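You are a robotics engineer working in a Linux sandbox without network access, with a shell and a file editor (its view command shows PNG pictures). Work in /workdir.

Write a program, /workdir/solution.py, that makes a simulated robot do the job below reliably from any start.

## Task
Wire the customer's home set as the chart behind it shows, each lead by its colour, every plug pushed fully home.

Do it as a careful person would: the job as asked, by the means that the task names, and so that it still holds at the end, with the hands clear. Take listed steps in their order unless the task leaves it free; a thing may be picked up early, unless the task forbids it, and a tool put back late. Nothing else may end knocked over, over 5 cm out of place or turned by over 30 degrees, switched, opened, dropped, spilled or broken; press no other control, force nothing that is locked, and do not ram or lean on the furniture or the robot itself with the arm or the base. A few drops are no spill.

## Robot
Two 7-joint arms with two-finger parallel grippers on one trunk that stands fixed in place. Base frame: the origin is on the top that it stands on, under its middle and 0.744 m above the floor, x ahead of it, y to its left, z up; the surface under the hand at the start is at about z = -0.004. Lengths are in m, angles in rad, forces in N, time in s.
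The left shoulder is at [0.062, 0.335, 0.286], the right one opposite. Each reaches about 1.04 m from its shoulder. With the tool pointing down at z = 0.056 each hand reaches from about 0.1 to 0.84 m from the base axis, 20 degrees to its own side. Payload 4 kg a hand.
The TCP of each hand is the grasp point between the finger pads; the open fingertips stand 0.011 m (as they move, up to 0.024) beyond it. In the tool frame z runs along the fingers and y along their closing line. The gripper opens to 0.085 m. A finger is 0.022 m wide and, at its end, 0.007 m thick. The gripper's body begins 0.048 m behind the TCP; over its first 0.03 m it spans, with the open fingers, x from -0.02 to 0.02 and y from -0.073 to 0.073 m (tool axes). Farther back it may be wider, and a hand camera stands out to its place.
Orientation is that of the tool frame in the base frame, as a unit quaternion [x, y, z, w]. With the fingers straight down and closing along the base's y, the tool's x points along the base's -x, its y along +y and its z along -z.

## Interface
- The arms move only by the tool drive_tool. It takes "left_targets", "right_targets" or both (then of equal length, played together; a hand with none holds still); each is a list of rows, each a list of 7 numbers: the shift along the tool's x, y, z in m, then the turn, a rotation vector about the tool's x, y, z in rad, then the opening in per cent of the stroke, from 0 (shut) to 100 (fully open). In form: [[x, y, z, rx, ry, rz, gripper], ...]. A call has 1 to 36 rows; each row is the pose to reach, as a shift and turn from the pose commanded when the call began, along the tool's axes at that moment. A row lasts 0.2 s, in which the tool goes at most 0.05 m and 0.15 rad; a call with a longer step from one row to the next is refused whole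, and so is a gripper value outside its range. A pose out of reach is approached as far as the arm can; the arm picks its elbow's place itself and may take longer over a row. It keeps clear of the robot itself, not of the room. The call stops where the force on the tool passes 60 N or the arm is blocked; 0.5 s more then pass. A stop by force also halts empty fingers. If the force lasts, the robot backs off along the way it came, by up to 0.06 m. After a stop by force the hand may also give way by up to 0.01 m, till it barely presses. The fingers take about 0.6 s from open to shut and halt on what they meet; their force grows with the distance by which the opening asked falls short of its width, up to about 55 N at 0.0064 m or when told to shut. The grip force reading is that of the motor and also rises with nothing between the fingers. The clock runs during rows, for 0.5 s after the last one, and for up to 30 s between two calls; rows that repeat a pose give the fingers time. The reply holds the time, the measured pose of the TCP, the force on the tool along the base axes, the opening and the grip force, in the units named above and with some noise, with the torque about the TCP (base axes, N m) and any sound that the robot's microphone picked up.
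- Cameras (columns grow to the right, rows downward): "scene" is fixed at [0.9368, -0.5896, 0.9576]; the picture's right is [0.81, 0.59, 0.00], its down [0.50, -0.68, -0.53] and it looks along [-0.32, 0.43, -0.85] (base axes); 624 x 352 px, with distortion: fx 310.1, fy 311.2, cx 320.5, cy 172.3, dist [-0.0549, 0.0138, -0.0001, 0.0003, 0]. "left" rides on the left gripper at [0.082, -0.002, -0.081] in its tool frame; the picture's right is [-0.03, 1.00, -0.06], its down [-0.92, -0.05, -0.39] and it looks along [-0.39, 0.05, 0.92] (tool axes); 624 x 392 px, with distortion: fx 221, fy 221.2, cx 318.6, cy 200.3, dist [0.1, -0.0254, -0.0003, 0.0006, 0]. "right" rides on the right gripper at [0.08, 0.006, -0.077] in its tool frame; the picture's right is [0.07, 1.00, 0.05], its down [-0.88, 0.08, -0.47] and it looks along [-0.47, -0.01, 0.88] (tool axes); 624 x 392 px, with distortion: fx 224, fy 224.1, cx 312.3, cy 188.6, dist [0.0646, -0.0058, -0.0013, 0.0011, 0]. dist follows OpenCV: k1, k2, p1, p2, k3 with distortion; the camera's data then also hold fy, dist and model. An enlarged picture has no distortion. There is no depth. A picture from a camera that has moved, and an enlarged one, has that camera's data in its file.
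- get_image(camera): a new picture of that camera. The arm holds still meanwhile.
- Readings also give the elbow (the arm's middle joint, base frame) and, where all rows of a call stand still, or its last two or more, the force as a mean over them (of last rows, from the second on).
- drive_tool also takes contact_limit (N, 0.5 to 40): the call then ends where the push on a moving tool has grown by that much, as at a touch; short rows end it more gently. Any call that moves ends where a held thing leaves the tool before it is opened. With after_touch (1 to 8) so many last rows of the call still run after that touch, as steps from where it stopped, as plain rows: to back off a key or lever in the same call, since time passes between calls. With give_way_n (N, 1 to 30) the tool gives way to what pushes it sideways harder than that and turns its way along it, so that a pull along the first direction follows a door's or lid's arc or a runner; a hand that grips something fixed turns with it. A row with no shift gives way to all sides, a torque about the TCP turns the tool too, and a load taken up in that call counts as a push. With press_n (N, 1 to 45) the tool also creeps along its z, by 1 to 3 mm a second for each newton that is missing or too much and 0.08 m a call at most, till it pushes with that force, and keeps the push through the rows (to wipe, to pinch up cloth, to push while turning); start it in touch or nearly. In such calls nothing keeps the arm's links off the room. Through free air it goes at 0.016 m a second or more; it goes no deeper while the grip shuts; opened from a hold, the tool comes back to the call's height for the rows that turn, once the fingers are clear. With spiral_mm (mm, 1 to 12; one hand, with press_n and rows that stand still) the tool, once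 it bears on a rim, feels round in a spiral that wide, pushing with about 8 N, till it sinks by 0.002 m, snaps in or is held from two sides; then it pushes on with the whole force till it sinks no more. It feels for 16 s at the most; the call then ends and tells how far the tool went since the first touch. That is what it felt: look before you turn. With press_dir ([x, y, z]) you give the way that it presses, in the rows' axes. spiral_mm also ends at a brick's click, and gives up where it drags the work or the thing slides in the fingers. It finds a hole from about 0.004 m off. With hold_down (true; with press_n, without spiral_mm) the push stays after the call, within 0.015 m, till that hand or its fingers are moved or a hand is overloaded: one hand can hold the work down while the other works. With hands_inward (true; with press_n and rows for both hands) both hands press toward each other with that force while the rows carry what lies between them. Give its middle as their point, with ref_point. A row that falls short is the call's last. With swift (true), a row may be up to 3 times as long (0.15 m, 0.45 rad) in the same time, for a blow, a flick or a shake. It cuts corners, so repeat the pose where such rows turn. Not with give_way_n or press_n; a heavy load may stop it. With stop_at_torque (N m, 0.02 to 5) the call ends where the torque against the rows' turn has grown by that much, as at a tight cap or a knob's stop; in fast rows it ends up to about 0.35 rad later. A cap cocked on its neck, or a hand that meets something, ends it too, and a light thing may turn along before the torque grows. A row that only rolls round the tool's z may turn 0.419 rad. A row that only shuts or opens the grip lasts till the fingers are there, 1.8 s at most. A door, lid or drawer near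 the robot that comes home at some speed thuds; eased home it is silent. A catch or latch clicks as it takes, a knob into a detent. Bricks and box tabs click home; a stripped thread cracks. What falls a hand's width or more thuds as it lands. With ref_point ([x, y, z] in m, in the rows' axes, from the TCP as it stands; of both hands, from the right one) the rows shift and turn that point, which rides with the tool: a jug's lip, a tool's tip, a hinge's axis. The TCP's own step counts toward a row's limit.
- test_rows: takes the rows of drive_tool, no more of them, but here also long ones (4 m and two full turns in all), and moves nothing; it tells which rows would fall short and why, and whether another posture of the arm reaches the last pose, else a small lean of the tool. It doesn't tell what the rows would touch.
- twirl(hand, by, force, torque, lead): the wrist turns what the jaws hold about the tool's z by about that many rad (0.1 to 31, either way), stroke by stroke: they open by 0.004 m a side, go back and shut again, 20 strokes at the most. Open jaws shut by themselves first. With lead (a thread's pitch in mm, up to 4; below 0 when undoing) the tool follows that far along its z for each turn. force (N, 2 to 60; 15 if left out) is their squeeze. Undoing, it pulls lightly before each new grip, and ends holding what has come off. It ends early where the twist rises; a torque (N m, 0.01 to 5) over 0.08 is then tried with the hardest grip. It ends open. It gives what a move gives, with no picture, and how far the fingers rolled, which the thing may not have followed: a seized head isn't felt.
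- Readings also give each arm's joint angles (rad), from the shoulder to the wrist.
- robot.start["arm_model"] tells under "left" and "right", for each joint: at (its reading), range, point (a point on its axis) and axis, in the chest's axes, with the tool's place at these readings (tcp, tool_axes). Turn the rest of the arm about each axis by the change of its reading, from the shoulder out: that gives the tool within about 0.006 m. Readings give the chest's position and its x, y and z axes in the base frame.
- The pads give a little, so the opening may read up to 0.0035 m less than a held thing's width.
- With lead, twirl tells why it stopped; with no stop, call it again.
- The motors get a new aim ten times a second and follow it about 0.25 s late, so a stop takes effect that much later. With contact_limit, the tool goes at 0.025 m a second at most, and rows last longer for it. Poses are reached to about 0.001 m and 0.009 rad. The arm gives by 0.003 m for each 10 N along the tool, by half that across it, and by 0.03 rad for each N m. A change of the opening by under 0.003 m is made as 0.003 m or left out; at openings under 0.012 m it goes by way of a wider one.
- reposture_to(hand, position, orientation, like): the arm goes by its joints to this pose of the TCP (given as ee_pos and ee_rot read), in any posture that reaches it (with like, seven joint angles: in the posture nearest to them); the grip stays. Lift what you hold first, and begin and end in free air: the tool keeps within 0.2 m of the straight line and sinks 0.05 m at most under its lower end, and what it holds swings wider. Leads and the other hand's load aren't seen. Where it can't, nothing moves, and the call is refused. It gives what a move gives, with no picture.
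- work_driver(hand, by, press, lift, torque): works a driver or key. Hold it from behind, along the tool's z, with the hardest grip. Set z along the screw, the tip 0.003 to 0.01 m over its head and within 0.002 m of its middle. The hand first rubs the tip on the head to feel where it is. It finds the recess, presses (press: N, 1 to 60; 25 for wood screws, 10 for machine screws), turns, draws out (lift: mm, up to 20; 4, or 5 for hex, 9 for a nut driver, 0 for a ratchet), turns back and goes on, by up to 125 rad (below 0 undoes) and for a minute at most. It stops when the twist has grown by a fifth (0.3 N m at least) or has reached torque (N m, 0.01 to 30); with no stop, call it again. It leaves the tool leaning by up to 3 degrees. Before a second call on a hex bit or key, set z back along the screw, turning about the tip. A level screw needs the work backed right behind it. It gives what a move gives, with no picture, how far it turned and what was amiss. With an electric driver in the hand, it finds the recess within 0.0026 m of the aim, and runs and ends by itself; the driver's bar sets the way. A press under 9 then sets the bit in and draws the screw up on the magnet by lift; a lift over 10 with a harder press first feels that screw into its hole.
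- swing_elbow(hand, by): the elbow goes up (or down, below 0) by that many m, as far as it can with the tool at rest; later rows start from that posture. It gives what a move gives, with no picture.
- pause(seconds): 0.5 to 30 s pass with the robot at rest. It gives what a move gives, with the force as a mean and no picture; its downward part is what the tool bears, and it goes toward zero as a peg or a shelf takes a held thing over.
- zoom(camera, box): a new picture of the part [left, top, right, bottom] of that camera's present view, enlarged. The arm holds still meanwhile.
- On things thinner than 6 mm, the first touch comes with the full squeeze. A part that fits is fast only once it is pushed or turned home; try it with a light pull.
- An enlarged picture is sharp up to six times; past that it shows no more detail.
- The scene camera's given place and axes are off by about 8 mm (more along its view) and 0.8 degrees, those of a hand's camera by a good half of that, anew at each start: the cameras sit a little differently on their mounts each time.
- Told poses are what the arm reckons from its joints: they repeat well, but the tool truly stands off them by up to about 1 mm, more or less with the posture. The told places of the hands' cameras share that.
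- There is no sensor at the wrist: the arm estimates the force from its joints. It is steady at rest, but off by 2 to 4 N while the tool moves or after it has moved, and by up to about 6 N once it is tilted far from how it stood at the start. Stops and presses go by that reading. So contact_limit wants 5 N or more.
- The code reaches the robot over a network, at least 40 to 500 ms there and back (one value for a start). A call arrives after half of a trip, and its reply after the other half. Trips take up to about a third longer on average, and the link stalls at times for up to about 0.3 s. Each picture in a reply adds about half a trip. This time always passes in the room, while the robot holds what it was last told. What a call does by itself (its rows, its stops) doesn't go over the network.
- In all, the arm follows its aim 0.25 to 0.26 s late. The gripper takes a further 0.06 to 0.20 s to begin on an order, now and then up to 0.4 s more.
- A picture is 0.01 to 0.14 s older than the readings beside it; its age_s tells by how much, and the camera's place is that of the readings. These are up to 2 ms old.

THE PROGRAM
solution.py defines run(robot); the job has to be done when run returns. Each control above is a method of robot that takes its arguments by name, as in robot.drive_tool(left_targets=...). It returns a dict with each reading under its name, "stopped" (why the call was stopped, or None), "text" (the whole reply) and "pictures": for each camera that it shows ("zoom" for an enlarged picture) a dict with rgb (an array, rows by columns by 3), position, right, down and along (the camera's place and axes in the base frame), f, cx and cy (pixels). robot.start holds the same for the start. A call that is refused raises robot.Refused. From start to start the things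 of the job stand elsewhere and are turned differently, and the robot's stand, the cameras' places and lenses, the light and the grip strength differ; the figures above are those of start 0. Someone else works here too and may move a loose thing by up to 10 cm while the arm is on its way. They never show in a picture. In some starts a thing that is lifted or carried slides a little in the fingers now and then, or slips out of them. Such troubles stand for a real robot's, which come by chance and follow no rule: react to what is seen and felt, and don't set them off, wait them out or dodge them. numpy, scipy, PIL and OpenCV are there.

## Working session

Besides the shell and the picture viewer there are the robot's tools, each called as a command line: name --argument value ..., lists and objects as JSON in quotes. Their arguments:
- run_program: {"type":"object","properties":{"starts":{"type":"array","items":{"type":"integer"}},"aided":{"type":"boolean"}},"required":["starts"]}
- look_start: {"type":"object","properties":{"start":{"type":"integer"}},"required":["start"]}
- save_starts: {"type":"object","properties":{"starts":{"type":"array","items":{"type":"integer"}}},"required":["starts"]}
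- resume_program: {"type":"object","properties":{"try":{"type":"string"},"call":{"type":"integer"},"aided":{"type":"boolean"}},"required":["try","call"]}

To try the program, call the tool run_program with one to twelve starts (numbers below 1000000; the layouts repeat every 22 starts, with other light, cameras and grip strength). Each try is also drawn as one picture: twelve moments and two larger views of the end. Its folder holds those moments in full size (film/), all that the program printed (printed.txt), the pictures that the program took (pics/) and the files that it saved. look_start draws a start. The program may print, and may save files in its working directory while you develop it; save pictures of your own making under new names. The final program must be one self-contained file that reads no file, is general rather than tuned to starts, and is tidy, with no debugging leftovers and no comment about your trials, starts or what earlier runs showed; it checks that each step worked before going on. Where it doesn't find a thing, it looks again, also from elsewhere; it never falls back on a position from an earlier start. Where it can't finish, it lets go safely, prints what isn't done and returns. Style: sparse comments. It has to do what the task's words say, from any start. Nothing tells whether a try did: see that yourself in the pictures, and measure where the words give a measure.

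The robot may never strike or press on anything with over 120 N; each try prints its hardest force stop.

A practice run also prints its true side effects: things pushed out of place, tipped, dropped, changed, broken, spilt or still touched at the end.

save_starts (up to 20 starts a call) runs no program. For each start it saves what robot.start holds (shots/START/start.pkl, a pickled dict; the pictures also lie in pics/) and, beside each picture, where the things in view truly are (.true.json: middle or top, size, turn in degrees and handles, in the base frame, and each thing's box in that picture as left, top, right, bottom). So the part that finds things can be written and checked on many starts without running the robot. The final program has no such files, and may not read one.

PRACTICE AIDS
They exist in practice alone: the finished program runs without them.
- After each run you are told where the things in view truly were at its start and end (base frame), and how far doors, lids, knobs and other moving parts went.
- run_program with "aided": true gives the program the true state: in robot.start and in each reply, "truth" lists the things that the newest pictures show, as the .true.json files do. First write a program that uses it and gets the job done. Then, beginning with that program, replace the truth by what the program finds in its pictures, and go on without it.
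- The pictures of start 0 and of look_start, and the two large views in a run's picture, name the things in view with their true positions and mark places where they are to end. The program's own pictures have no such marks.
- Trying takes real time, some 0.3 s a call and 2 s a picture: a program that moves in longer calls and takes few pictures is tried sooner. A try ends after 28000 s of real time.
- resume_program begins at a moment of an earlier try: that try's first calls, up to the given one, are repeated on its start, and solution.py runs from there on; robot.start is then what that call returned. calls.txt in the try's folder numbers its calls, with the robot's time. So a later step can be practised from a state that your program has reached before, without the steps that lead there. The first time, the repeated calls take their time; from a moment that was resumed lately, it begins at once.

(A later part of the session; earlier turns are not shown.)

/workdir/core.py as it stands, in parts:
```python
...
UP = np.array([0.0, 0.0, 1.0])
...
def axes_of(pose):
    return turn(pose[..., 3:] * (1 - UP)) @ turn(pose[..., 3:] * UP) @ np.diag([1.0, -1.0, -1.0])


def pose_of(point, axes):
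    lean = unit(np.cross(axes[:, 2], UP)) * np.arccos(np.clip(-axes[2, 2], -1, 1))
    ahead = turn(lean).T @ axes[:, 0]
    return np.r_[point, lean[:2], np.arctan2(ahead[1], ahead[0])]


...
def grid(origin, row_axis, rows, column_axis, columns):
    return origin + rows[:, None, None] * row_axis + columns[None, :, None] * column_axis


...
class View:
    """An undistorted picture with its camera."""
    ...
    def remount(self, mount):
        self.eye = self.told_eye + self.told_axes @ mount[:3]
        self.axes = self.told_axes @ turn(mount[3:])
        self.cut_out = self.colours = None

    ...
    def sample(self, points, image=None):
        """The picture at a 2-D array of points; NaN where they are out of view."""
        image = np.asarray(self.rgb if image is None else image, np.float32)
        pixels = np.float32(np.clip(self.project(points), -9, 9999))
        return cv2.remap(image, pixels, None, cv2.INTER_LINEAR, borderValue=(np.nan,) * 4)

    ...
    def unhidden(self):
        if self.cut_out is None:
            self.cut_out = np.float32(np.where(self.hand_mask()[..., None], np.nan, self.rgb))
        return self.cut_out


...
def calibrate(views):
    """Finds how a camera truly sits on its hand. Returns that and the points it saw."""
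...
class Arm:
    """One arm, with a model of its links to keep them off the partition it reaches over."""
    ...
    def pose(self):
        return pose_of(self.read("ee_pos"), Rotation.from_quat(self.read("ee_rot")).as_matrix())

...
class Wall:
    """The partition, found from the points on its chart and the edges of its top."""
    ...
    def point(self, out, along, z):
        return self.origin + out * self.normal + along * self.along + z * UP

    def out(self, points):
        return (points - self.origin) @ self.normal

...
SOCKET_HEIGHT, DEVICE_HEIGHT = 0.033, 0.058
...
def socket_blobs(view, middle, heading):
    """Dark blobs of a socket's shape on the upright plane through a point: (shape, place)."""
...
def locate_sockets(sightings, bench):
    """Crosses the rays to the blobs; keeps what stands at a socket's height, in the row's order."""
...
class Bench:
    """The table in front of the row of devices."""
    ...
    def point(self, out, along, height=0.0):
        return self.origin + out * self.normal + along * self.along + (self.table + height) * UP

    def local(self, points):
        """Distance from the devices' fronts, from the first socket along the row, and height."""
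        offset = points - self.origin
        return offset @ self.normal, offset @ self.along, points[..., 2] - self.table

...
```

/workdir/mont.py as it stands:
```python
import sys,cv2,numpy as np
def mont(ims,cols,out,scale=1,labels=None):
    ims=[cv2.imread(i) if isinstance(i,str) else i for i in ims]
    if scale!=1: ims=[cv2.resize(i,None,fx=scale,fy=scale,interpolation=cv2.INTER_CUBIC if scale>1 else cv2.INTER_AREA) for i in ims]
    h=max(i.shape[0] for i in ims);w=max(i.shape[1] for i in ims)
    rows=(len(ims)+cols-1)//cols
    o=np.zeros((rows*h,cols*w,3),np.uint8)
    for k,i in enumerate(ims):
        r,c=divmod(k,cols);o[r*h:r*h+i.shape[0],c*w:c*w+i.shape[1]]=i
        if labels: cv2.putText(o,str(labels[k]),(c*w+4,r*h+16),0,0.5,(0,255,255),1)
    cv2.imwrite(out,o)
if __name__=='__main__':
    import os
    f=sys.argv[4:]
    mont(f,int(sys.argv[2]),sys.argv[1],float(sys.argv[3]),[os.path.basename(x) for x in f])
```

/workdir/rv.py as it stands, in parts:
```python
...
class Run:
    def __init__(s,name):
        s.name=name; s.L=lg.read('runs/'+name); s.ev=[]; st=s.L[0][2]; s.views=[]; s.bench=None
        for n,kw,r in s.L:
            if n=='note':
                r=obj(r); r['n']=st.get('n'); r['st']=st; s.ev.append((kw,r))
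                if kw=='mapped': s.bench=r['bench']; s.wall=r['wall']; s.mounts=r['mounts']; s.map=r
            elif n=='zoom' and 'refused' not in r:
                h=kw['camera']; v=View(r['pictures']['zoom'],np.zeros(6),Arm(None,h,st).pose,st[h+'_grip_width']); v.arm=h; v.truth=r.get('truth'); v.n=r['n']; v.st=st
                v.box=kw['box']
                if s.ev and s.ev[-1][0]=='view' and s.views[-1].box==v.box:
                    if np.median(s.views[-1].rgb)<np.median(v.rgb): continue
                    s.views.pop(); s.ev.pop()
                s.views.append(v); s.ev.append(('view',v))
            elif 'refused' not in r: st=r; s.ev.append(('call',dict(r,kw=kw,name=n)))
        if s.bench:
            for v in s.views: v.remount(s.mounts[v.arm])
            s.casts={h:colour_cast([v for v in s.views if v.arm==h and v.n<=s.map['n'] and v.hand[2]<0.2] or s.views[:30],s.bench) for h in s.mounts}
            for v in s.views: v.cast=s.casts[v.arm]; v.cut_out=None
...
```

run_program --starts '[158]' --aided true

```text
start 158: the program ran to its end; ended at 1827 s after 940 calls; force stops 0; side effects: none; picture: runs/035_start158/film.png
truly, at the start (base frame, m): green lead middle [0.845, -0.193, -0.002]; green plug middle [0.767, -0.255, 0.001], turned 104.0 degrees; green plug middle [0.722, -0.194, 0.001], turned 85.0 degrees; black lead middle [0.84, -0.452, -0.002]; black plug middle [0.751, -0.449, 0.001], turned 59.0 degrees; black plug middle [0.723, -0.392, 0.001], turned 72.0 degrees; red lead middle [0.768, 0.032, -0.002]; red plug middle [0.686, 0.028, 0.001], turned 65.0 degrees; red plug middle [0.653, 0.073, 0.001], turned 41.0 degrees; yellow lead middle [0.844, 0.136, -0.002]; yellow plug middle [0.729, 0.115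, 0.001], turned 81.0 degrees; yellow plug middle [0.745, 0.204, 0.001], turned 89.0 degrees; blue lead middle [0.828, -0.093, -0.001]; blue plug middle [0.753, -0.135, 0.002], turned 61.0 degrees; blue plug middle [0.696, -0.082, 0.001], turned 104.0 degrees; white lead middle [0.742, 0.36, -0.002]
truly, at the end (base frame, m): green lead middle [0.735, -0.312, 0.01]; green plug middle [0.641, -0.413, 0.027], turned 95.0 degrees; green plug middle [0.626, -0.239, 0.027], turned 94.0 degrees; black lead middle [0.737, -0.248, 0.011]; black plug middle [0.635, -0.319, 0.027], turned 95.0 degrees; black plug middle [0.624, -0.2, 0.027], turned 95.0 degrees; red lead middle [0.701, -0.089, 0.013]; red plug middle [0.613, -0.083, 0.027], turned 95.0 degrees; red plug middle [0.619, -0.161, 0.027], turned 95.0 degrees; yellow lead middle [0.7, 0.072, 0.013]; yellow plug middle [0.609, -0.038, 0.027], turned 95.0 degrees; yellow plug middle [0.591, 0.172, 0.027], turned 95.0 degrees; blue lead middle [0.708, 0.065, 0.009]; blue plug middle [0.605, 0.006, 0.027], turned 95.0 degrees; blue plug middle [0.598, 0.089, 0.027], turned 95.0 degrees; white lead middle [0.692, 0.275, 0.011]
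```

```bash
cd /workdir && cat > pics.py <<'E'
# views from a clean run's pics/ folder
from rv import *
import json,glob,os
def pic(f):
    p=json.load(open(f[:-4]+'.json')); p['rgb']=cv2.imread(f)[...,::-1]; return p
def load(run):
    d=f'runs/{run}/pics/'; out=[]
    for f in sorted(glob.glob(d+'*_zoom.png'),key=lambda f:int(os.path.basename(f).split('_')[0])):
        v=View(pic(f),np.zeros(6)); v.n=int(os.path.basename(f).split('_')[0]); out.append(v)
    return out
def attach(v,R,h,opening=0.085):
    st=R.L[0][2]; c=View(st['pictures'][h],np.zeros(6)); A=Arm(None,h,st); T=axes_of(A.pose)
    ax=v.told_axes@c.told_axes.T@T; p=v.told_eye+v.told_axes@c.told_axes.T@(A.pose[:3]-c.told_eye)
    v.hand=pose_of(p,ax); v.opening=opening; v.arm=h; v.remount(R.mounts[h])
E
cat > t82.py <<'E'
from pics import *
R=Run('035_start158'); b=R.bench
V=load('034_start158'); print(len(V),[v.n for v in V])
S=[]
for v in V[14:]:
    e={}
    for h in('left','right'): attach(v,R,h); e[h]=abs(v.hand[5]-b.heading)
    attach(v,R,min(e,key=e.get))
    face=b.point(0,b.local(v.hand[:3])[1],SOCKET_HEIGHT); bl=socket_blobs(v,face,b.heading); S+=[(v,*x) for x in bl]
    print(v.n,v.arm,np.round(1000*np.array(b.local(v.hand[:3]))),int(np.median(v.rgb)),[(s,*np.round(1000*np.array(b.local(p)[1:])).astype(int).tolist()) for s,p in bl])
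print([(s.shape,round(1000*b.local(s.centre)[1])) for s in locate_sockets(S,b)])
print([(s.shape,round(1000*b.local(s.centre)[1])) for s in b.sockets],R.map['n'])
E
python t82.py
```

```text
83 [11, 12, 14, 15, 18, 19, 21, 22, 24, 25, 28, 29, 31, 32, 39, 41, 43, 45, 48, 50, 52, 54, 57, 60, 66, 70, 72, 75, 77, 79, 81, 84, 86, 91, 93, 98, 102, 104, 106, 108, 111, 113, 115, 117, 119, 123, 126, 131, 135, 137, 139, 141, 143, 146, 148, 150, 152, 154, 157, 161, 165, 167, 169, 171, 173, 176, 178, 181, 183, 185, 187, 191, 193, 196, 198, 200, 202, 204, 206, 211, 213, 215, 218]
39 left [ 89. 810. 116.] 134 []
41 left [ 87. 754. 116.] 129 [('flat', 734, 33)]
43 left [ 88. 698. 117.] 127 [('flat', 734, 34), ('flat', 636, 33)]
45 left [ 89. 643. 117.] 123 [('flat', 636, 34), ('square', 587, 34)]
48 left [ 88. 586. 117.] 114 [('square', 587, 34), ('flat', 636, 34)]
50 left [ 89. 530. 116.] 127 [('square', 504, 33), ('square', 587, 33)]
52 right [ 91. 470. 116.] 130 [('square', 502, 37)]
54 left [ 89. 418. 117.] 116 [('square', 421, 33), ('square', 376, 33)]
57 left [ 88. 362. 117.] 116 [('square', 420, 33), ('square', 331, 33), ('square', 376, 33)]
60 left [ 89. 307. 117.] 117 [('square', 253, 33), ('square', 331, 33), ('square', 376, 33)]
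66 left [ 28. 250. 116.] 138 [('round', 214, 34), ('square', 253, 34)]
70 right [ 89. -28. 117.] 106 [('square', 0, 33)]
72 right [ 89.  26. 117.] 96 [('round', 94, 32), ('square', 0, 32)]
75 right [ 89.  83. 117.] 114 [('round', 94, 33)]
77 right [ 89. 139. 118.] 135 [('round', 94, 33), ('round', 214, 33), ('square', 175, 33)]
79 right [ 90. 194. 117.] 154 [('round', 214, 33), ('square', 175, 33), ('square', 253, 33)]
81 left [ 86. 257. 118.] 145 [('round', 212, 29), ('square', 335, 29), ('square', 253, 29)]
84 right [ 89. 306. 118.] 120 [('square', 253, 33), ('square', 331, 33), ('square', 376, 33)]
86 right [ 89. 362. 117.] 86 [('square', 376, 33), ('square', 421, 33), ('square', 331, 33)]
91 right [ 88. 419. 117.] 100 [('square', 376, 33), ('square', 421, 33)]
93 right [ 88. 474. 117.] 104 [('square', 421, 33), ('square', 504, 33)]
98 right [ 89. 531. 117.] 109 [('square', 504, 33), ('square', 588, 33)]
102 right [ 90. 890. 101.] 140 []
104 left [ 88. 838. 102.] 132 []
106 left [ 88. 783. 102.] 128 [('flat', 734, 33)]
108 right [ 91. 722. 100.] 130 [('flat', 733, 36)]
111 right [ 91. 666. 101.] 128 []
113 right [ 91. 609. 101.] 125 [('square', 589, 36)]
115 right [ 91. 553. 100.] 125 [('square', 506, 36)]
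117 right [ 91. 497. 100.] 131 [('square', 503, 36)]
119 left [ 89. 446. 102.] 136 [('square', 420, 33), ('square', 504, 33), ('square', 376, 33)]
123 left [ 89. 392. 102.] 121 [('square', 421, 33), ('square', 376, 33), ('square', 331, 33)]
126 left [ 88. 334. 102.] 126 [('square', 331, 34), ('square', 376, 34)]
131 left [ 43. 278. 101.] 125 [('square', 253, 34)]
135 right [ 88. -57. 102.] 103 [('square', 0, 33)]
137 right [ 89.  -1. 102.] 98 [('square', 0, 33)]
139 right [ 89.  54. 101.] 108 [('round', 94, 33), ('square', 0, 32)]
141 right [ 90. 110. 102.] 133 [('round', 94, 33), ('square', 175, 33)]
143 right [ 88. 167. 102.] 148 [('round', 94, 33), ('round', 214, 33), ('square', 175, 33)]
146 right [ 89. 222. 101.] 143 [('round', 214, 33), ('square', 175, 33), ('square', 253, 33)]
148 right [ 89. 279. 102.] 127 [('round', 214, 33), ('square', 253, 33), ('square', 331, 33)]
150 right [ 88. 334. 101.] 98 [('square', 331, 33), ('square', 376, 33)]
152 right [ 89. 390. 102.] 82 [('square', 331, 33), ('square', 376, 33), ('square', 421, 33)]
154 right [ 88. 447. 102.] 110 [('square', 376, 33), ('square', 421, 33), ('square', 504, 33)]
157 right [ 88. 503. 102.] 109 [('square', 504, 33)]
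161 right [ 89. 559. 102.] 127 [('square', 504, 33), ('flat', 636, 33), ('square', 588, 33)]
165 right [ 91. 847. 130.] 132 []
167 left [ 88. 796. 133.] 141 [('flat', 734, 34)]
169 left [ 88. 741. 131.] 137 [('flat', 734, 34)]
171 left [ 88. 684. 131.] 127 [('flat', 734, 33), ('flat', 636, 33)]
173 right [ 91. 623. 131.] 119 []
176 left [ 88. 573. 132.] 125 [('flat', 636, 34), ('square', 504, 34), ('square', 587, 34)]
178 left [ 88. 517. 132.] 125 [('square', 504, 33), ('square', 587, 33)]
181 left [ 88. 460. 132.] 116 [('square', 420, 33), ('square', 504, 33)]
183 left [ 89. 404. 131.] 94 [('square', 420, 34), ('square', 331, 34), ('square', 376, 34)]
185 left [ 88. 349. 133.] 120 [('square', 331, 34), ('square', 376, 34), ('square', 421, 34)]
187 left [ 74. 292. 132.] 121 [('round', 214, 33), ('square', 331, 34), ('square', 253, 33)]
191 left [ 86. -40. 132.] 102 [('square', 2, 28)]
193 left [ 87.  18. 134.] 101 [('round', 98, 28), ('square', -1, 28)]
196 left [ 87.  73. 134.] 114 [('round', 95, 28)]
198 right [ 89. 124. 131.] 134 [('round', 94, 33), ('square', 175, 33)]
200 right [ 88. 181. 132.] 153 [('round', 214, 33), ('square', 175, 33), ('square', 253, 33)]
202 right [ 88. 236. 132.] 146 [('round', 214, 33), ('square', 175, 33), ('square', 253, 33)]
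204 right [ 89. 292. 132.] 117 [('square', 253, 33), ('square', 331, 33)]
206 right [ 89. 348. 132.] 99 [('square', 376, 33), ('square', 421, 33), ('square', 331, 33)]
211 right [ 88. 405. 132.] 99 [('square', 376, 33), ('square', 420, 33)]
213 right [ 89. 461. 131.] 106 [('square', 421, 33), ('square', 504, 32)]
215 right [ 88. 516. 132.] 107 [('square', 504, 33), ('square', 588, 33)]
218 right [ 89. 572. 132.] 131 [('flat', 636, 33), ('square', 588, 33), ('square', 504, 33)]
[('square', 0), ('round', 94), ('square', 175), ('round', 214), ('square', 253), ('square', 331), ('square', 376), ('square', 421), ('square', 504), ('square', 588), ('flat', 636), ('flat', 734)]
[('square', 0), ('round', 94), ('square', 175), ('round', 214), ('square', 253), ('square', 331), ('square', 376), ('square', 420), ('square', 504), ('square', 588), ('flat', 636), ('flat', 734)] 138
```

```bash
cd /workdir && cat > t82.py <<'E'
from pics import *
R=Run('035_start158'); b0=R.bench
V=load('034_start158')
for k,v in enumerate(V):
    h=('left','right')[k%2] if k<14 else 'left' if v.n<=66 or 102<=v.n<=131 or 165<=v.n<=187 else 'right'
    attach(v,R,h,0.0851); v.remount(np.zeros(6))
M={};C=[]
for h in('left','right'):
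    M[h],c=calibrate([v for v in V[:14] if v.arm==h]); C.append(c); print(h,1000*M[h],1000*R.mounts[h],len(c))
C=np.vstack(C); w=Wall(C,V[:14]); b=Bench(w,C)
print(w.heading,R.wall.heading,w.origin,R.wall.origin,w.top,R.wall.top,w.thickness,R.wall.thickness,b.table,b0.table,b.origin,b0.origin)
S=[]
for v in V[14:]:
    v.remount(M[v.arm])
    face=b.point(0,b.local(v.hand[:3])[1],SOCKET_HEIGHT); bl=socket_blobs(v,face,b.heading); S+=[(v,*x) for x in bl]
for s in locate_sockets(S,b): print(s.shape,1000*np.array(b.local(s.centre)))
for s in b0.sockets: print(s.shape,1000*np.array(b0.local(s.centre)),1000*np.array(b.local(s.centre)))
E
python t82.py
cat > t83.py <<'E'
import pickle,glob,numpy as np,os
np.set_printoptions(precision=1,suppress=True,linewidth=200)
for d in sorted(glob.glob('runs/019_*')+glob.glob('runs/02[0-6]_*')+glob.glob('runs/03[35]_*')):
    if not os.path.exists(d+'/log.pkl'): continue
    f=open(d+'/log.pkl','rb'); n=0
    try:
        while True:
            a,k,r=pickle.load(f); n+=a=='zoom'
            if a=='note' and k=='mapped': break
    except Exception: continue
    b=r['bench']; C=np.array([s['centre'] for s in b['sockets']])-b['origin']; o,t=C@b['normal'],C@b['along']; p=np.polyfit(t,o,1)
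    print(d[5:],n,'slope %.1f mrad'%(1000*p[0]),'max %.1f'%(1000*abs(o).max()),'res %.1f'%(1000*abs(o-np.polyval(p,t)).max()))
E
python t83.py
```

```text
left [ 1.349 -3.903  1.392  3.38  -6.023  5.43 ] [ 1.263 -3.687  0.931  3.632 -6.045  4.666] 1168
right [-0.007  0.924  7.283 -0.041 -3.012  1.327] [ 0.52   1.066  7.339  0.258 -5.013  3.438] 529
0.08631390018761156 0.08565533591806887 [0.335 0.029 0.   ] [0.336 0.029 0.   ] 0.395 0.3965 0.018000000000000016 0.018000000000000016 -0.0045827305889608524 -0.006144917006722067 [ 0.633 -0.403  0.   ] [ 0.63  -0.414  0.   ]
square [ -3.45  -10.461  31.251]
round [-3.482 83.491 31.251]
square [ -3.474 164.357  31.251]
round [ -3.506 203.58   31.251]
square [ -3.419 242.699  31.251]
square [ -3.372 320.716  31.251]
square [ -3.361 365.459  31.251]
square [ -3.427 410.173  31.251]
square [ -3.385 493.427  31.251]
square [ -3.516 577.184  31.251]
flat [ -3.396 723.369  31.251]
square [ 0.447 -0.    33.   ] [ -3.272 -10.297  31.438]
round [ 0.358 93.939 33.   ] [-3.299 83.641 31.438]
square [  0.254 174.746  33.   ] [ -3.351 164.448  31.438]
round [  0.19  213.858  33.   ] [ -3.389 203.561  31.438]
square [ -0.003 253.019  33.   ] [ -3.556 242.722  31.438]
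square [  0.039 331.071  33.   ] [ -3.462 320.773  31.438]
square [  0.003 375.777  33.   ] [ -3.469 365.48   31.438]
square [ -0.075 420.458  33.   ] [ -3.517 410.16   31.438]
square [ -0.1   503.762  33.   ] [ -3.487 493.465  31.438]
square [ -0.319 587.542  33.   ] [ -3.651 577.245  31.438]
flat [ -0.392 636.035  33.   ] [ -3.693 625.738  31.438]
flat [ -0.412 733.696  33.   ] [ -3.648 723.399  31.438]
019_start22 36 slope 3.9 mrad max 1.6 res 0.3
019_start23 36 slope 0.5 mrad max 0.3 res 0.3
019_start24 36 slope 0.6 mrad max 0.5 res 0.2
019_start25 37 slope 1.3 mrad max 0.5 res 0.2
019_start28 36 slope 1.7 mrad max 0.7 res 0.1
019_start29 36 slope -0.4 mrad max 0.3 res 0.2
019_start31 37 slope 0.5 mrad max 0.3 res 0.2
019_start32 36 slope 4.7 mrad max 1.8 res 0.3
019_start37 35 slope 0.7 mrad max 0.5 res 0.2
019_start42 36 slope 0.4 mrad max 0.3 res 0.2
019_start43 35 slope 0.2 mrad max 0.3 res 0.3
020_start44 48 slope 1.4 mrad max 0.5 res 0.1
020_start48 36 slope -2.9 mrad max 1.1 res 0.3
020_start50 36 slope 0.6 mrad max 0.5 res 0.2
020_start51 36 slope 0.3 mrad max 0.3 res 0.2
020_start53 37 slope -1.6 mrad max 0.8 res 0.2
020_start54 36 slope -0.0 mrad max 0.1 res 0.2
020_start55 35 slope -1.4 mrad max 0.6 res 0.2
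020_start56 35 slope -0.5 mrad max 0.3 res 0.2
020_start59 35 slope -0.2 mrad max 0.2 res 0.2
020_start64 36 slope -1.8 mrad max 0.8 res 0.1
020_start65 36 slope 2.0 mrad max 0.9 res 0.3
021_start66 36 slope -0.3 mrad max 0.2 res 0.2
021_start67 42 slope -2.1 mrad max 1.1 res 0.3
021_start68 36 slope 0.1 mrad max 0.3 res 0.2
021_start69 37 slope 0.2 mrad max 0.1 res 0.1
021_start71 36 slope 0.6 mrad max 0.3 res 0.1
021_start74 36 slope -1.2 mrad max 0.6 res 0.2
021_start76 36 slope 0.9 mrad max 0.4 res 0.2
021_start79 34 slope 0.5 mrad max 0.5 res 0.3
021_start80 59 slope 0.4 mrad max 0.6 res 0.4
021_start86 36 slope -0.3 mrad max 0.3 res 0.4
022_start15 36 slope 0.7 mrad max 0.3 res 0.1
022_start2 35 slope -0.8 mrad max 0.5 res 0.2
022_start21 36 slope 0.2 mrad max 0.2 res 0.2
022_start7 36 slope -1.1 mrad max 0.7 res 0.2
023_start2 36 slope -1.1 mrad max 0.7 res 0.2
023_start21 36 slope 0.7 mrad max 0.4 res 0.2
023_start7 36 slope 1.7 mrad max 0.8 res 0.2
024_start101 57 slope 1.7 mrad max 0.7 res 0.1
024_start103 36 slope 1.2 mrad max 0.7 res 0.3
024_start104 65 slope -1.5 mrad max 0.8 res 0.2
024_start105 36 slope -1.6 mrad max 0.8 res 0.4
024_start109 36 slope -0.6 mrad max 0.3 res 0.1
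024_start89 36 slope -1.8 mrad max 0.8 res 0.3
024_start90 35 slope -0.2 mrad max 0.2 res 0.2
024_start95 36 slope 0.1 mrad max 0.4 res 0.3
024_start96 36 slope 0.9 mrad max 0.4 res 0.3
024_start98 36 slope 0.4 mrad max 0.5 res 0.3
025_start122 35 slope 0.4 mrad max 0.2 res 0.1
025_start123 56 slope -0.8 mrad max 0.4 res 0.1
025_start125 36 slope 3.2 mrad max 1.2 res 0.1
025_start128 36 slope -1.5 mrad max 0.6 res 0.3
025_start129 37 slope 0.7 mrad max 0.3 res 0.1
025_start131 36 slope 0.3 mrad max 0.6 res 0.5
026_start132 36 slope -2.1 mrad max 1.4 res 0.5
026_start133 36 slope -1.7 mrad max 0.9 res 0.2
026_start134 36 slope 0.8 mrad max 0.5 res 0.2
026_start135 37 slope 1.3 mrad max 0.7 res 0.2
026_start136 59 slope -0.5 mrad max 0.4 res 0.2
026_start137 36 slope -1.2 mrad max 0.6 res 0.2
026_start138 36 slope 0.1 mrad max 0.2 res 0.2
026_start139 36 slope -1.4 mrad max 0.6 res 0.2
026_start140 36 slope -0.8 mrad max 0.7 res 0.5
026_start141 36 slope 0.7 mrad max 0.3 res 0.1
033_start142 36 slope 0.9 mrad max 0.5 res 0.2
033_start143 36 slope -2.1 mrad max 0.7 res 0.2
033_start144 35 slope 1.0 mrad max 0.5 res 0.4
033_start145 35 slope 1.3 mrad max 0.5 res 0.1
033_start146 36 slope -1.4 mrad max 0.7 res 0.1
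033_start147 36 slope 2.0 mrad max 0.8 res 0.2
033_start148 77 slope -1.8 mrad max 0.7 res 0.1
033_start150 36 slope 0.7 mrad max 0.4 res 0.1
033_start151 37 slope 1.0 mrad max 0.6 res 0.2
035_start158 59 slope -1.2 mrad max 0.4 res 0.1
```

```bash
cd /workdir && cat >> t82.py <<'E'
ims=[]
c=b0.sockets[10].centre
for v in V[14:]:
    if abs(b.local(v.hand[:3])[1]-b.local(c)[1])<0.085:
        pixel=0.00025
        plane=grid(c,UP,np.arange(-0.012,0.012,pixel),b.along,np.arange(-0.018,0.018,pixel))
        im=np.nan_to_num(v.sample(plane,v.unhidden())); grey=im.mean(2)
        ims.append(cv2.resize(np.uint8(np.clip(im*2,0,255))[::-1,:,::-1],None,fx=2,fy=2))
        row=[]
        for th in range(12,240,4):
            _,lab,st,ce=cv2.connectedComponentsWithStats(np.uint8(grey<th)); i=lab[48,72]
            if i and 300<st[i,4]<3000:
                size=np.sqrt(12*np.var(np.nonzero(lab==i),axis=1))[::-1]; row.append('%d:%.1fx%.1f/%.2f'%(th,*size/4,st[i,4]/size.prod()))
        print(v.n,v.arm,[s[1] for s in S if s[0] is v],*row)
while len(ims)%4: ims.append(0*ims[0])
cv2.imwrite('v/a.png',np.vstack([np.hstack(ims[i:i+4]) for i in range(0,len(ims),4)]))
E
python t82.py | tail -12
```

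```text
flat [ -0.412 733.696  33.   ] [ -3.648 723.399  31.438]
43 left ['flat'] 36:12.3x3.0/1.00 40:12.8x3.3/0.98 44:12.7x3.4/1.00 48:12.7x3.5/1.00 52:12.8x3.6/1.01 56:12.8x3.6/1.00 60:13.0x3.7/0.99 64:13.0x3.8/0.99 68:13.0x3.9/1.00 72:13.0x4.0/1.00 76:13.1x4.0/1.00 80:13.2x4.0/1.00 84:13.2x4.0/1.00 88:13.2x4.0/1.01 92:13.2x4.1/1.01 96:13.2x4.3/1.01 100:13.3x4.4/1.01 104:13.4x4.5/1.01 108:13.4x4.5/1.01 112:13.5x4.5/1.01 116:13.5x4.5/1.01 120:13.5x4.5/1.01 124:13.6x4.5/1.00 128:13.7x4.6/1.00 132:13.7x4.8/1.00 136:13.6x4.9/1.01 140:13.6x4.9/1.01 144:13.7x5.0/1.01 148:13.9x5.0/1.01 152:13.9x5.0/1.00 156:13.9x5.0/1.00 160:13.9x5.1/1.00 164:13.8x5.3/1.01 168:13.9x5.3/1.01 172:14.0x5.4/1.01
45 left ['square'] 36:12.9x3.2/0.86 40:12.6x3.2/1.00 44:12.6x3.4/1.01 48:12.8x3.5/1.00 52:12.7x3.6/1.01 56:12.9x3.7/1.00 60:13.1x3.8/1.00 64:13.1x3.9/0.99 68:13.2x3.9/0.99 72:13.2x4.0/1.00 76:13.3x4.1/1.00 80:13.3x4.1/0.99 84:13.3x4.2/1.00 88:13.4x4.2/1.00 92:13.4x4.2/1.00 96:13.4x4.3/1.00 100:13.5x4.3/1.00 104:13.5x4.4/1.00 108:13.6x4.4/1.00 112:13.6x4.5/1.00 116:13.6x4.6/1.00 120:13.6x4.6/1.00 124:13.7x4.7/1.00 128:13.7x4.7/1.00 132:13.7x4.7/1.00 136:13.8x4.7/1.01 140:13.8x4.8/1.00 144:13.8x4.8/1.00 148:13.8x4.9/1.00 152:14.0x5.0/1.00 156:14.0x5.1/1.00 160:14.1x5.2/1.00 164:14.1x5.2/1.00 168:14.1x5.3/1.00
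48 left ['square'] 36:12.4x3.1/1.00 40:12.6x3.4/1.00 44:12.7x3.5/1.00 48:12.9x3.6/1.00 52:12.9x3.7/0.99 56:12.9x3.8/1.00 60:12.9x3.9/1.00 64:13.0x3.9/1.00 68:13.1x4.0/1.00 72:13.2x4.0/1.00 76:13.2x4.0/1.00 80:13.2x4.0/1.01 84:13.2x4.2/1.00 88:13.3x4.3/1.00 92:13.3x4.3/1.01 96:13.3x4.4/1.00 100:13.5x4.5/1.00 104:13.6x4.5/1.00 108:13.6x4.5/1.00 112:13.6x4.5/1.00 116:13.6x4.6/1.00 120:13.6x4.6/1.00 124:13.7x4.7/1.00 128:13.7x4.8/1.01 132:13.8x4.9/1.00 136:13.8x5.0/1.01 140:13.9x5.0/1.00 144:13.9x5.0/1.00 148:14.0x5.1/1.00 152:14.0x5.1/1.01 156:14.0x5.3/1.01
111 left ['flat'] 36:12.7x3.4/0.98 40:12.6x3.5/1.00 44:12.7x3.5/1.00 48:12.8x3.6/1.00 52:12.8x3.8/1.01 56:12.9x3.9/1.01 60:13.0x4.0/1.01 64:13.1x4.0/1.00 68:13.1x4.0/1.01 72:13.2x4.0/1.00 76:13.3x4.1/1.00 80:13.3x4.1/1.00 84:13.4x4.3/0.99 88:13.4x4.4/0.99 92:13.4x4.5/1.00 96:13.4x4.5/1.00 100:13.4x4.5/1.01 104:13.5x4.5/1.01 108:13.5x4.5/1.00 112:13.5x4.5/1.00 116:13.6x4.6/1.00 120:13.6x4.6/1.00 124:13.7x4.7/1.00 128:13.8x4.9/1.00 132:13.7x4.9/1.00 136:13.8x5.0/1.01 140:13.9x5.0/1.00 144:13.9x5.0/1.00 148:13.9x5.0/1.00 152:14.0x5.0/1.00 156:14.0x5.1/1.00 160:14.0x5.1/1.00 164:14.1x5.3/1.00 168:14.1x5.4/1.01 172:14.1x5.5/1.01
113 left ['square', 'flat'] 36:12.3x3.2/0.86 40:12.5x3.4/1.00 44:12.7x3.5/1.00 48:12.9x3.6/1.00 52:13.0x3.8/1.00 56:13.1x3.9/0.99 60:13.0x4.0/1.00 64:13.1x4.0/1.00 68:13.1x4.0/1.00 72:13.2x4.0/1.00 76:13.2x4.1/1.00 80:13.2x4.2/1.00 84:13.2x4.2/1.01 88:13.3x4.3/1.01 92:13.3x4.4/1.00 96:13.4x4.4/1.00 100:13.5x4.4/1.00 104:13.5x4.5/1.00 108:13.5x4.5/1.00 112:13.6x4.5/1.00 116:13.6x4.6/1.00 120:13.7x4.7/1.00 124:13.7x4.7/1.00 128:13.7x4.7/1.00 132:13.6x4.8/1.01 136:13.7x4.8/1.01 140:13.8x4.9/1.00 144:13.8x4.9/1.00 148:13.9x5.0/1.01 152:14.0x5.1/1.00 156:14.0x5.2/1.00 160:14.1x5.2/1.00 164:14.1x5.2/1.00 168:14.1x5.3/1.00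 172:14.2x5.4/1.00
115 left ['square', 'square']
161 right ['square', 'square'] 36:13.0x3.7/0.81 40:12.9x3.8/1.00 44:12.9x3.9/1.00 48:13.0x4.0/1.00 52:13.2x4.1/0.99 56:13.2x4.2/1.00 60:13.3x4.2/1.00 64:13.3x4.2/1.00 68:13.3x4.2/1.00 72:13.4x4.3/1.00 76:13.4x4.3/1.00 80:13.5x4.4/1.00 84:13.4x4.5/1.00 88:13.5x4.6/1.00 92:13.5x4.7/1.00 96:13.5x4.7/1.00 100:13.6x4.7/1.00 104:13.6x4.7/1.00 108:13.7x4.7/1.00 112:13.7x4.7/1.00 116:13.7x4.7/1.00 120:13.8x4.8/1.00 124:13.9x4.8/1.00 128:13.9x4.9/1.00 132:13.9x4.9/1.00 136:13.9x5.0/1.00 140:14.0x5.1/1.00 144:14.0x5.1/1.00 148:14.0x5.2/1.00 152:14.0x5.2/1.00 156:14.0x5.2/1.00 160:14.0x5.2/1.00 164:14.1x5.3/1.00 168:14.1x5.3/1.00 172:14.2x5.3/1.00 176:14.2x5.4/1.00
171 left ['flat'] 36:12.4x2.9/0.99 40:12.5x3.2/1.00 44:12.7x3.2/1.00 48:12.8x3.3/0.99 52:12.9x3.6/0.99 56:13.0x3.6/1.00 60:12.9x3.7/1.00 64:12.9x3.7/1.01 68:13.0x3.8/1.01 72:13.1x3.8/1.00 76:13.2x3.9/1.00 80:13.2x4.0/1.00 84:13.2x4.0/1.00 88:13.3x4.1/1.00 92:13.3x4.2/1.00 96:13.3x4.2/1.00 100:13.3x4.2/1.01 104:13.4x4.3/1.01 108:13.4x4.3/1.01 112:13.4x4.4/1.01 116:13.5x4.4/1.00 120:13.6x4.5/1.00 124:13.7x4.6/1.00 128:13.7x4.6/1.00 132:13.7x4.7/1.00 136:13.7x4.7/1.00 140:13.7x4.7/1.01 144:13.7x4.8/1.01 148:13.7x4.8/1.01 152:13.8x4.9/1.01 156:13.9x5.0/1.00 160:14.0x5.1/1.00 164:13.9x5.2/1.00 168:14.0x5.3/1.01
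173 left ['square'] 36:12.2x2.9/0.94 40:12.7x3.1/0.99 44:12.7x3.3/1.00 48:12.9x3.4/1.00 52:13.0x3.5/1.00 56:13.0x3.6/1.00 60:13.0x3.7/1.00 64:13.1x3.8/1.00 68:13.1x3.9/1.00 72:13.2x3.9/1.00 76:13.2x3.9/1.00 80:13.2x4.0/1.00 84:13.2x4.1/1.00 88:13.2x4.1/1.00 92:13.2x4.1/1.00 96:13.3x4.2/1.00 100:13.4x4.3/1.00 104:13.5x4.3/1.00 108:13.4x4.4/1.00 112:13.5x4.4/1.00 116:13.6x4.5/1.00 120:13.6x4.6/1.00 124:13.6x4.6/1.00 128:13.7x4.6/1.00 132:13.7x4.7/1.00 136:13.7x4.7/1.00 140:13.7x4.8/1.00 144:13.8x4.8/1.00 148:13.9x4.9/1.00 152:13.9x5.1/1.00 156:13.9x5.1/1.00 160:14.0x5.1/1.00 164:14.0x5.2/1.00
176 left ['square', 'square'] 40:12.6x3.0/0.99 44:12.6x3.2/1.00 48:12.6x3.3/1.00 52:12.7x3.5/1.00 56:12.9x3.6/0.99 60:13.0x3.6/0.99 64:13.1x3.7/0.99 68:13.1x3.8/0.99 72:13.1x3.8/0.99 76:13.2x3.9/0.99 80:13.2x4.0/1.00 84:13.2x4.0/1.00 88:13.2x4.1/1.00 92:13.3x4.1/1.00 96:13.3x4.2/1.00 100:13.4x4.3/1.00 104:13.4x4.3/1.00 108:13.5x4.4/1.00 112:13.5x4.4/1.00 116:13.6x4.4/1.00 120:13.6x4.5/1.00 124:13.6x4.5/1.00 128:13.7x4.6/1.00 132:13.6x4.7/1.00 136:13.7x4.8/1.00 140:13.7x4.8/1.00 144:13.7x4.9/1.00 148:13.8x4.9/1.00 152:13.9x4.9/1.01 156:13.9x5.0/1.01 160:13.9x5.1/1.00 164:14.0x5.2/1.00 168:14.1x5.3/1.00
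218 right ['square', 'square'] 44:12.8x3.5/0.96 48:12.9x3.5/0.99 52:13.1x3.6/0.99 56:13.1x3.7/0.99 60:13.2x3.8/1.00 64:13.2x3.9/1.00 68:13.2x3.9/1.00 72:13.2x4.0/1.00 76:13.3x4.0/1.00 80:13.3x4.1/1.00 84:13.5x4.2/0.99 88:13.5x4.2/0.99 92:13.4x4.3/1.00 96:13.5x4.4/1.00 100:13.5x4.4/1.00 104:13.5x4.5/1.00 108:13.6x4.5/1.00 112:13.6x4.5/1.00 116:13.6x4.5/1.01 120:13.7x4.6/1.00 124:13.7x4.6/1.00 128:13.8x4.7/1.00 132:13.8x4.7/1.00 136:13.8x4.8/1.00 140:13.8x4.8/1.00 144:13.8x4.9/1.00 148:13.8x4.9/1.00 152:13.8x4.9/1.00 156:13.9x5.0/1.00 160:13.9x5.0/1.00 164:13.9x5.0/1.00 168:13.9x5.1/1.00 172:14.0x5.1/1.00 176:14.0x5.2/1.00 180:14.1x5.2/1.00 184:14.1x5.3/1.00 188:14.1x5.3/1.00
```

View /workdir/v/a.png

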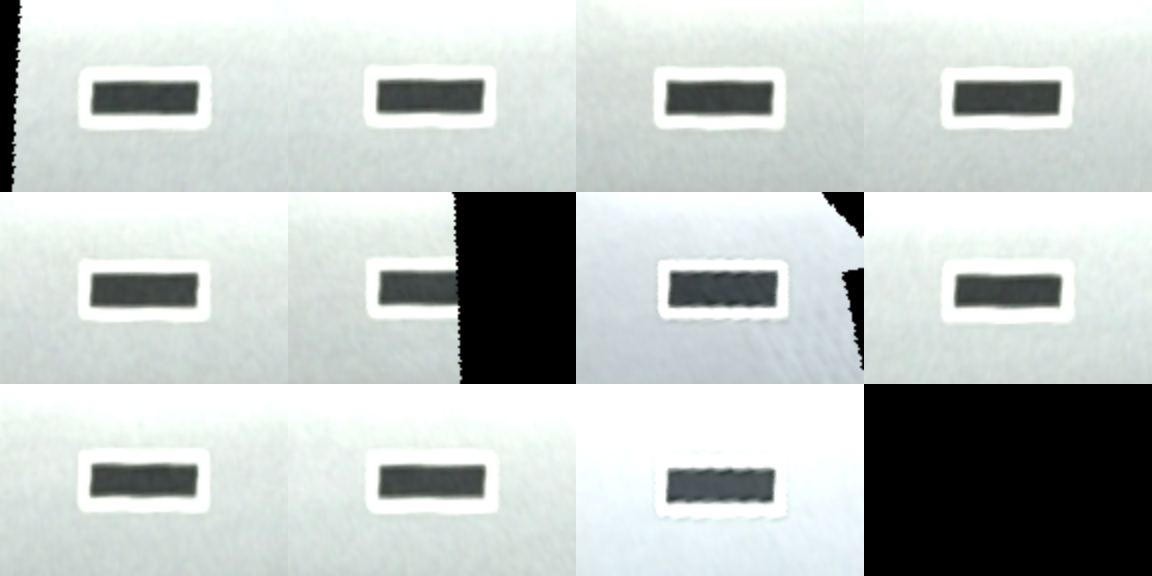

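```bash
cd /workdir && cat > t84.py <<'E'
# cache the mapping part of every logged run
from rv import *
import glob,pickle,os
from multiprocessing import Pool
def head(d):
    f=open(d+'/log.pkl','rb'); out=[]
    while True:
        try: n,kw,r=pickle.load(f)
        except Exception: return out
        for p in r.get('pictures',{}).values(): p['rgb']=cv2.imdecode(np.frombuffer(p['rgb'],np.uint8),1)
        out.append((n,kw,r))
        if n=='note' and kw=='mapped': return out
lg.read=head
NAMES=[d[5:] for d in sorted(glob.glob('runs/019_*')+glob.glob('runs/02[0-2456]_*')+glob.glob('runs/03[35]_*')) if os.path.exists(d+'/log.pkl')]
def one(n):
    cv2.setNumThreads(1)
    R=Run(n)
    if not R.bench: return None
    b=R.bench; out=[]
    for s in b.sockets:
        sz=[]
        for v in R.views:
            if v.hand[2]<0.2 and abs(b.local(v.hand[:3])[1]-b.local(s.centre)[1])<0.06:
                plane=grid(s.centre,UP,np.arange(-0.012,0.012,0.00025),b.along,np.arange(-0.018,0.018,0.00025))
                grey=np.nan_to_num(v.sample(plane,v.unhidden())).mean(2); row=[]
                for th in range(12,240,4):
                    _,lab,st,ce=cv2.connectedComponentsWithStats(np.uint8(grey<th)); i=lab[48,72]
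                    if i and 150<st[i,4]<3000:
                        size=np.sqrt(12*np.var(np.nonzero(lab==i),axis=1))[::-1]
                        if st[i,4]>0.95*size.prod(): row.append(size/4)
                if row: sz.append([*np.median(row,0),len(row)])
        out.append(np.median(sz,0) if sz else np.full(3,np.nan))
    H=[v for v in R.views if v.hand[2]>0.42]
    for v in H: v.remount(np.zeros(6))
    C=np.vstack([calibrate([v for v in H if v.arm==h])[1] for h in('left','right')])
    rough=Bench(R.wall,C)
    return n,np.array(out),rough,1000*np.array(rough.local(np.array([s.centre for s in b.sockets])))[:,[0,-1]],rough.length
if __name__=='__main__':
    D=[d for d in Pool(2).imap(one,NAMES) if d]; pickle.dump(D,open('v/socksz.pkl','wb'))
    A=np.array([d[1] for d in D])
    np.set_printoptions(precision=1)
    for k in range(12): print(k,*np.nanpercentile(A[:,k],[0,10,50,90,100],axis=0).T,np.isnan(A[:,k,0]).sum())
    P=np.array([[d[3][0].mean(),d[3][1,0],d[3][1,1]-1000*d[4],d[3][2,0]] for d in D]); print(np.percentile(P,[0,3,10,50,90,97,100],axis=0))
E
nproc; time python t84.py
```

```text
2multiprocessing.pool.RemoteTraceback: 
"""
Traceback (most recent call last):
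  File "/workdir/t84.py", line 35, in one
    C=np.vstack([calibrate([v for v in H if v.arm==h])[1] for h in('left','right')])
                 ~~~~~~~~~^^^^^^^^^^^^^^^^^^^^^^^^^^^^
  File "/workdir/core.py", line 243, in calibrate
    raise Trouble("a hand camera shows too little to be calibrated")
core.Trouble: a hand camera shows too little to be calibrated
"""

The above exception was the direct cause of the following exception:

Traceback (most recent call last):
  File "/workdir/t84.py", line 39, in <module>
    D=[d for d in Pool(2).imap(one,NAMES) if d]; pickle.dump(D,open('v/socksz.pkl','wb'))
                  ~~~~~~~~~~~~^^^^^^^^^^^
core.Trouble: a hand camera shows too little to be calibrated

real	0m1.980s
user	0m3.215s
sys	0m0.423s
```

```bash
cd /workdir && sed -i "s/and s.views\[-1\].box==v.box:/and s.views[-1].box==v.box and s.views[-1].arm==h:/" rv.py && time python t84.py
```

```text
0 [11.3 11.8 12.2 12.5 12.8] [7.5 7.8 8.2 8.5 8.7] [14.  23.2 34.  40.5 44. ] 0
1 [4.8 5.  5.2 5.4 5.5] [4.6 4.8 5.  5.3 5.4] [15.5 28.1 37.  43.  49.5] 0
2 [11.7 12.  12.4 12.7 12.9] [7.9 8.2 8.5 8.7 9. ] [29.  34.1 41.2 46.  51. ] 0
3 [5.  5.2 5.3 5.5 5.7] [4.8 5.  5.2 5.4 5.6] [27.5 32.5 39.  46.  52. ] 0
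4 [11.7 12.  12.4 12.7 12.9] [7.9 8.1 8.4 8.7 8.9] [31.  34.  40.  46.  51.5] 0
5 [11.5 11.7 12.2 12.5 12.7] [7.5 7.8 8.1 8.5 8.7] [23.5 27.2 35.8 41.5 44.5] 0
6 [11.5 11.7 12.2 12.5 12.7] [7.5 7.8 8.1 8.5 8.6] [23.  27.6 36.  41.  45. ] 0
7 [11.5 11.7 12.2 12.5 12.7] [7.5 7.8 8.1 8.5 8.7] [23.5 29.1 36.  41.5 44. ] 0
8 [11.7 11.9 12.4 12.6 12.8] [7.9 8.1 8.4 8.6 8.8] [26.5 33.  38.  44.5 50.5] 0
9 [11.5 11.7 12.2 12.5 12.6] [7.5 7.7 8.1 8.5 8.6] [21.5 30.6 36.2 41.  45. ] 0
10 [13.4 13.6 14.2 14.5 14.7] [4.2 4.5 4.8 5.1 5.4] [18.  26.5 31.8 37.  42. ] 0
11 [13.5 13.9 14.3 14.7 14.8] [4.5 4.7 5.  5.3 5.7] [20.5 29.5 37.5 43.  49. ] 0
[[ -3.6 -65.2 -46.6  30.6]
 [ -2.1 -54.4 -45.3  30.8]
 [ -0.9 -21.5 -37.8  31.1]
 [  1.3 -10.6 -21.   32.2]
 [  3.5  -8.   -0.6  33.8]
 [  4.9  -0.7   2.8  34.1]
 [ 10.1   1.4  21.4  36.7]]
real	1m32.084s
user	2m54.865s
sys	0m5.891s
```

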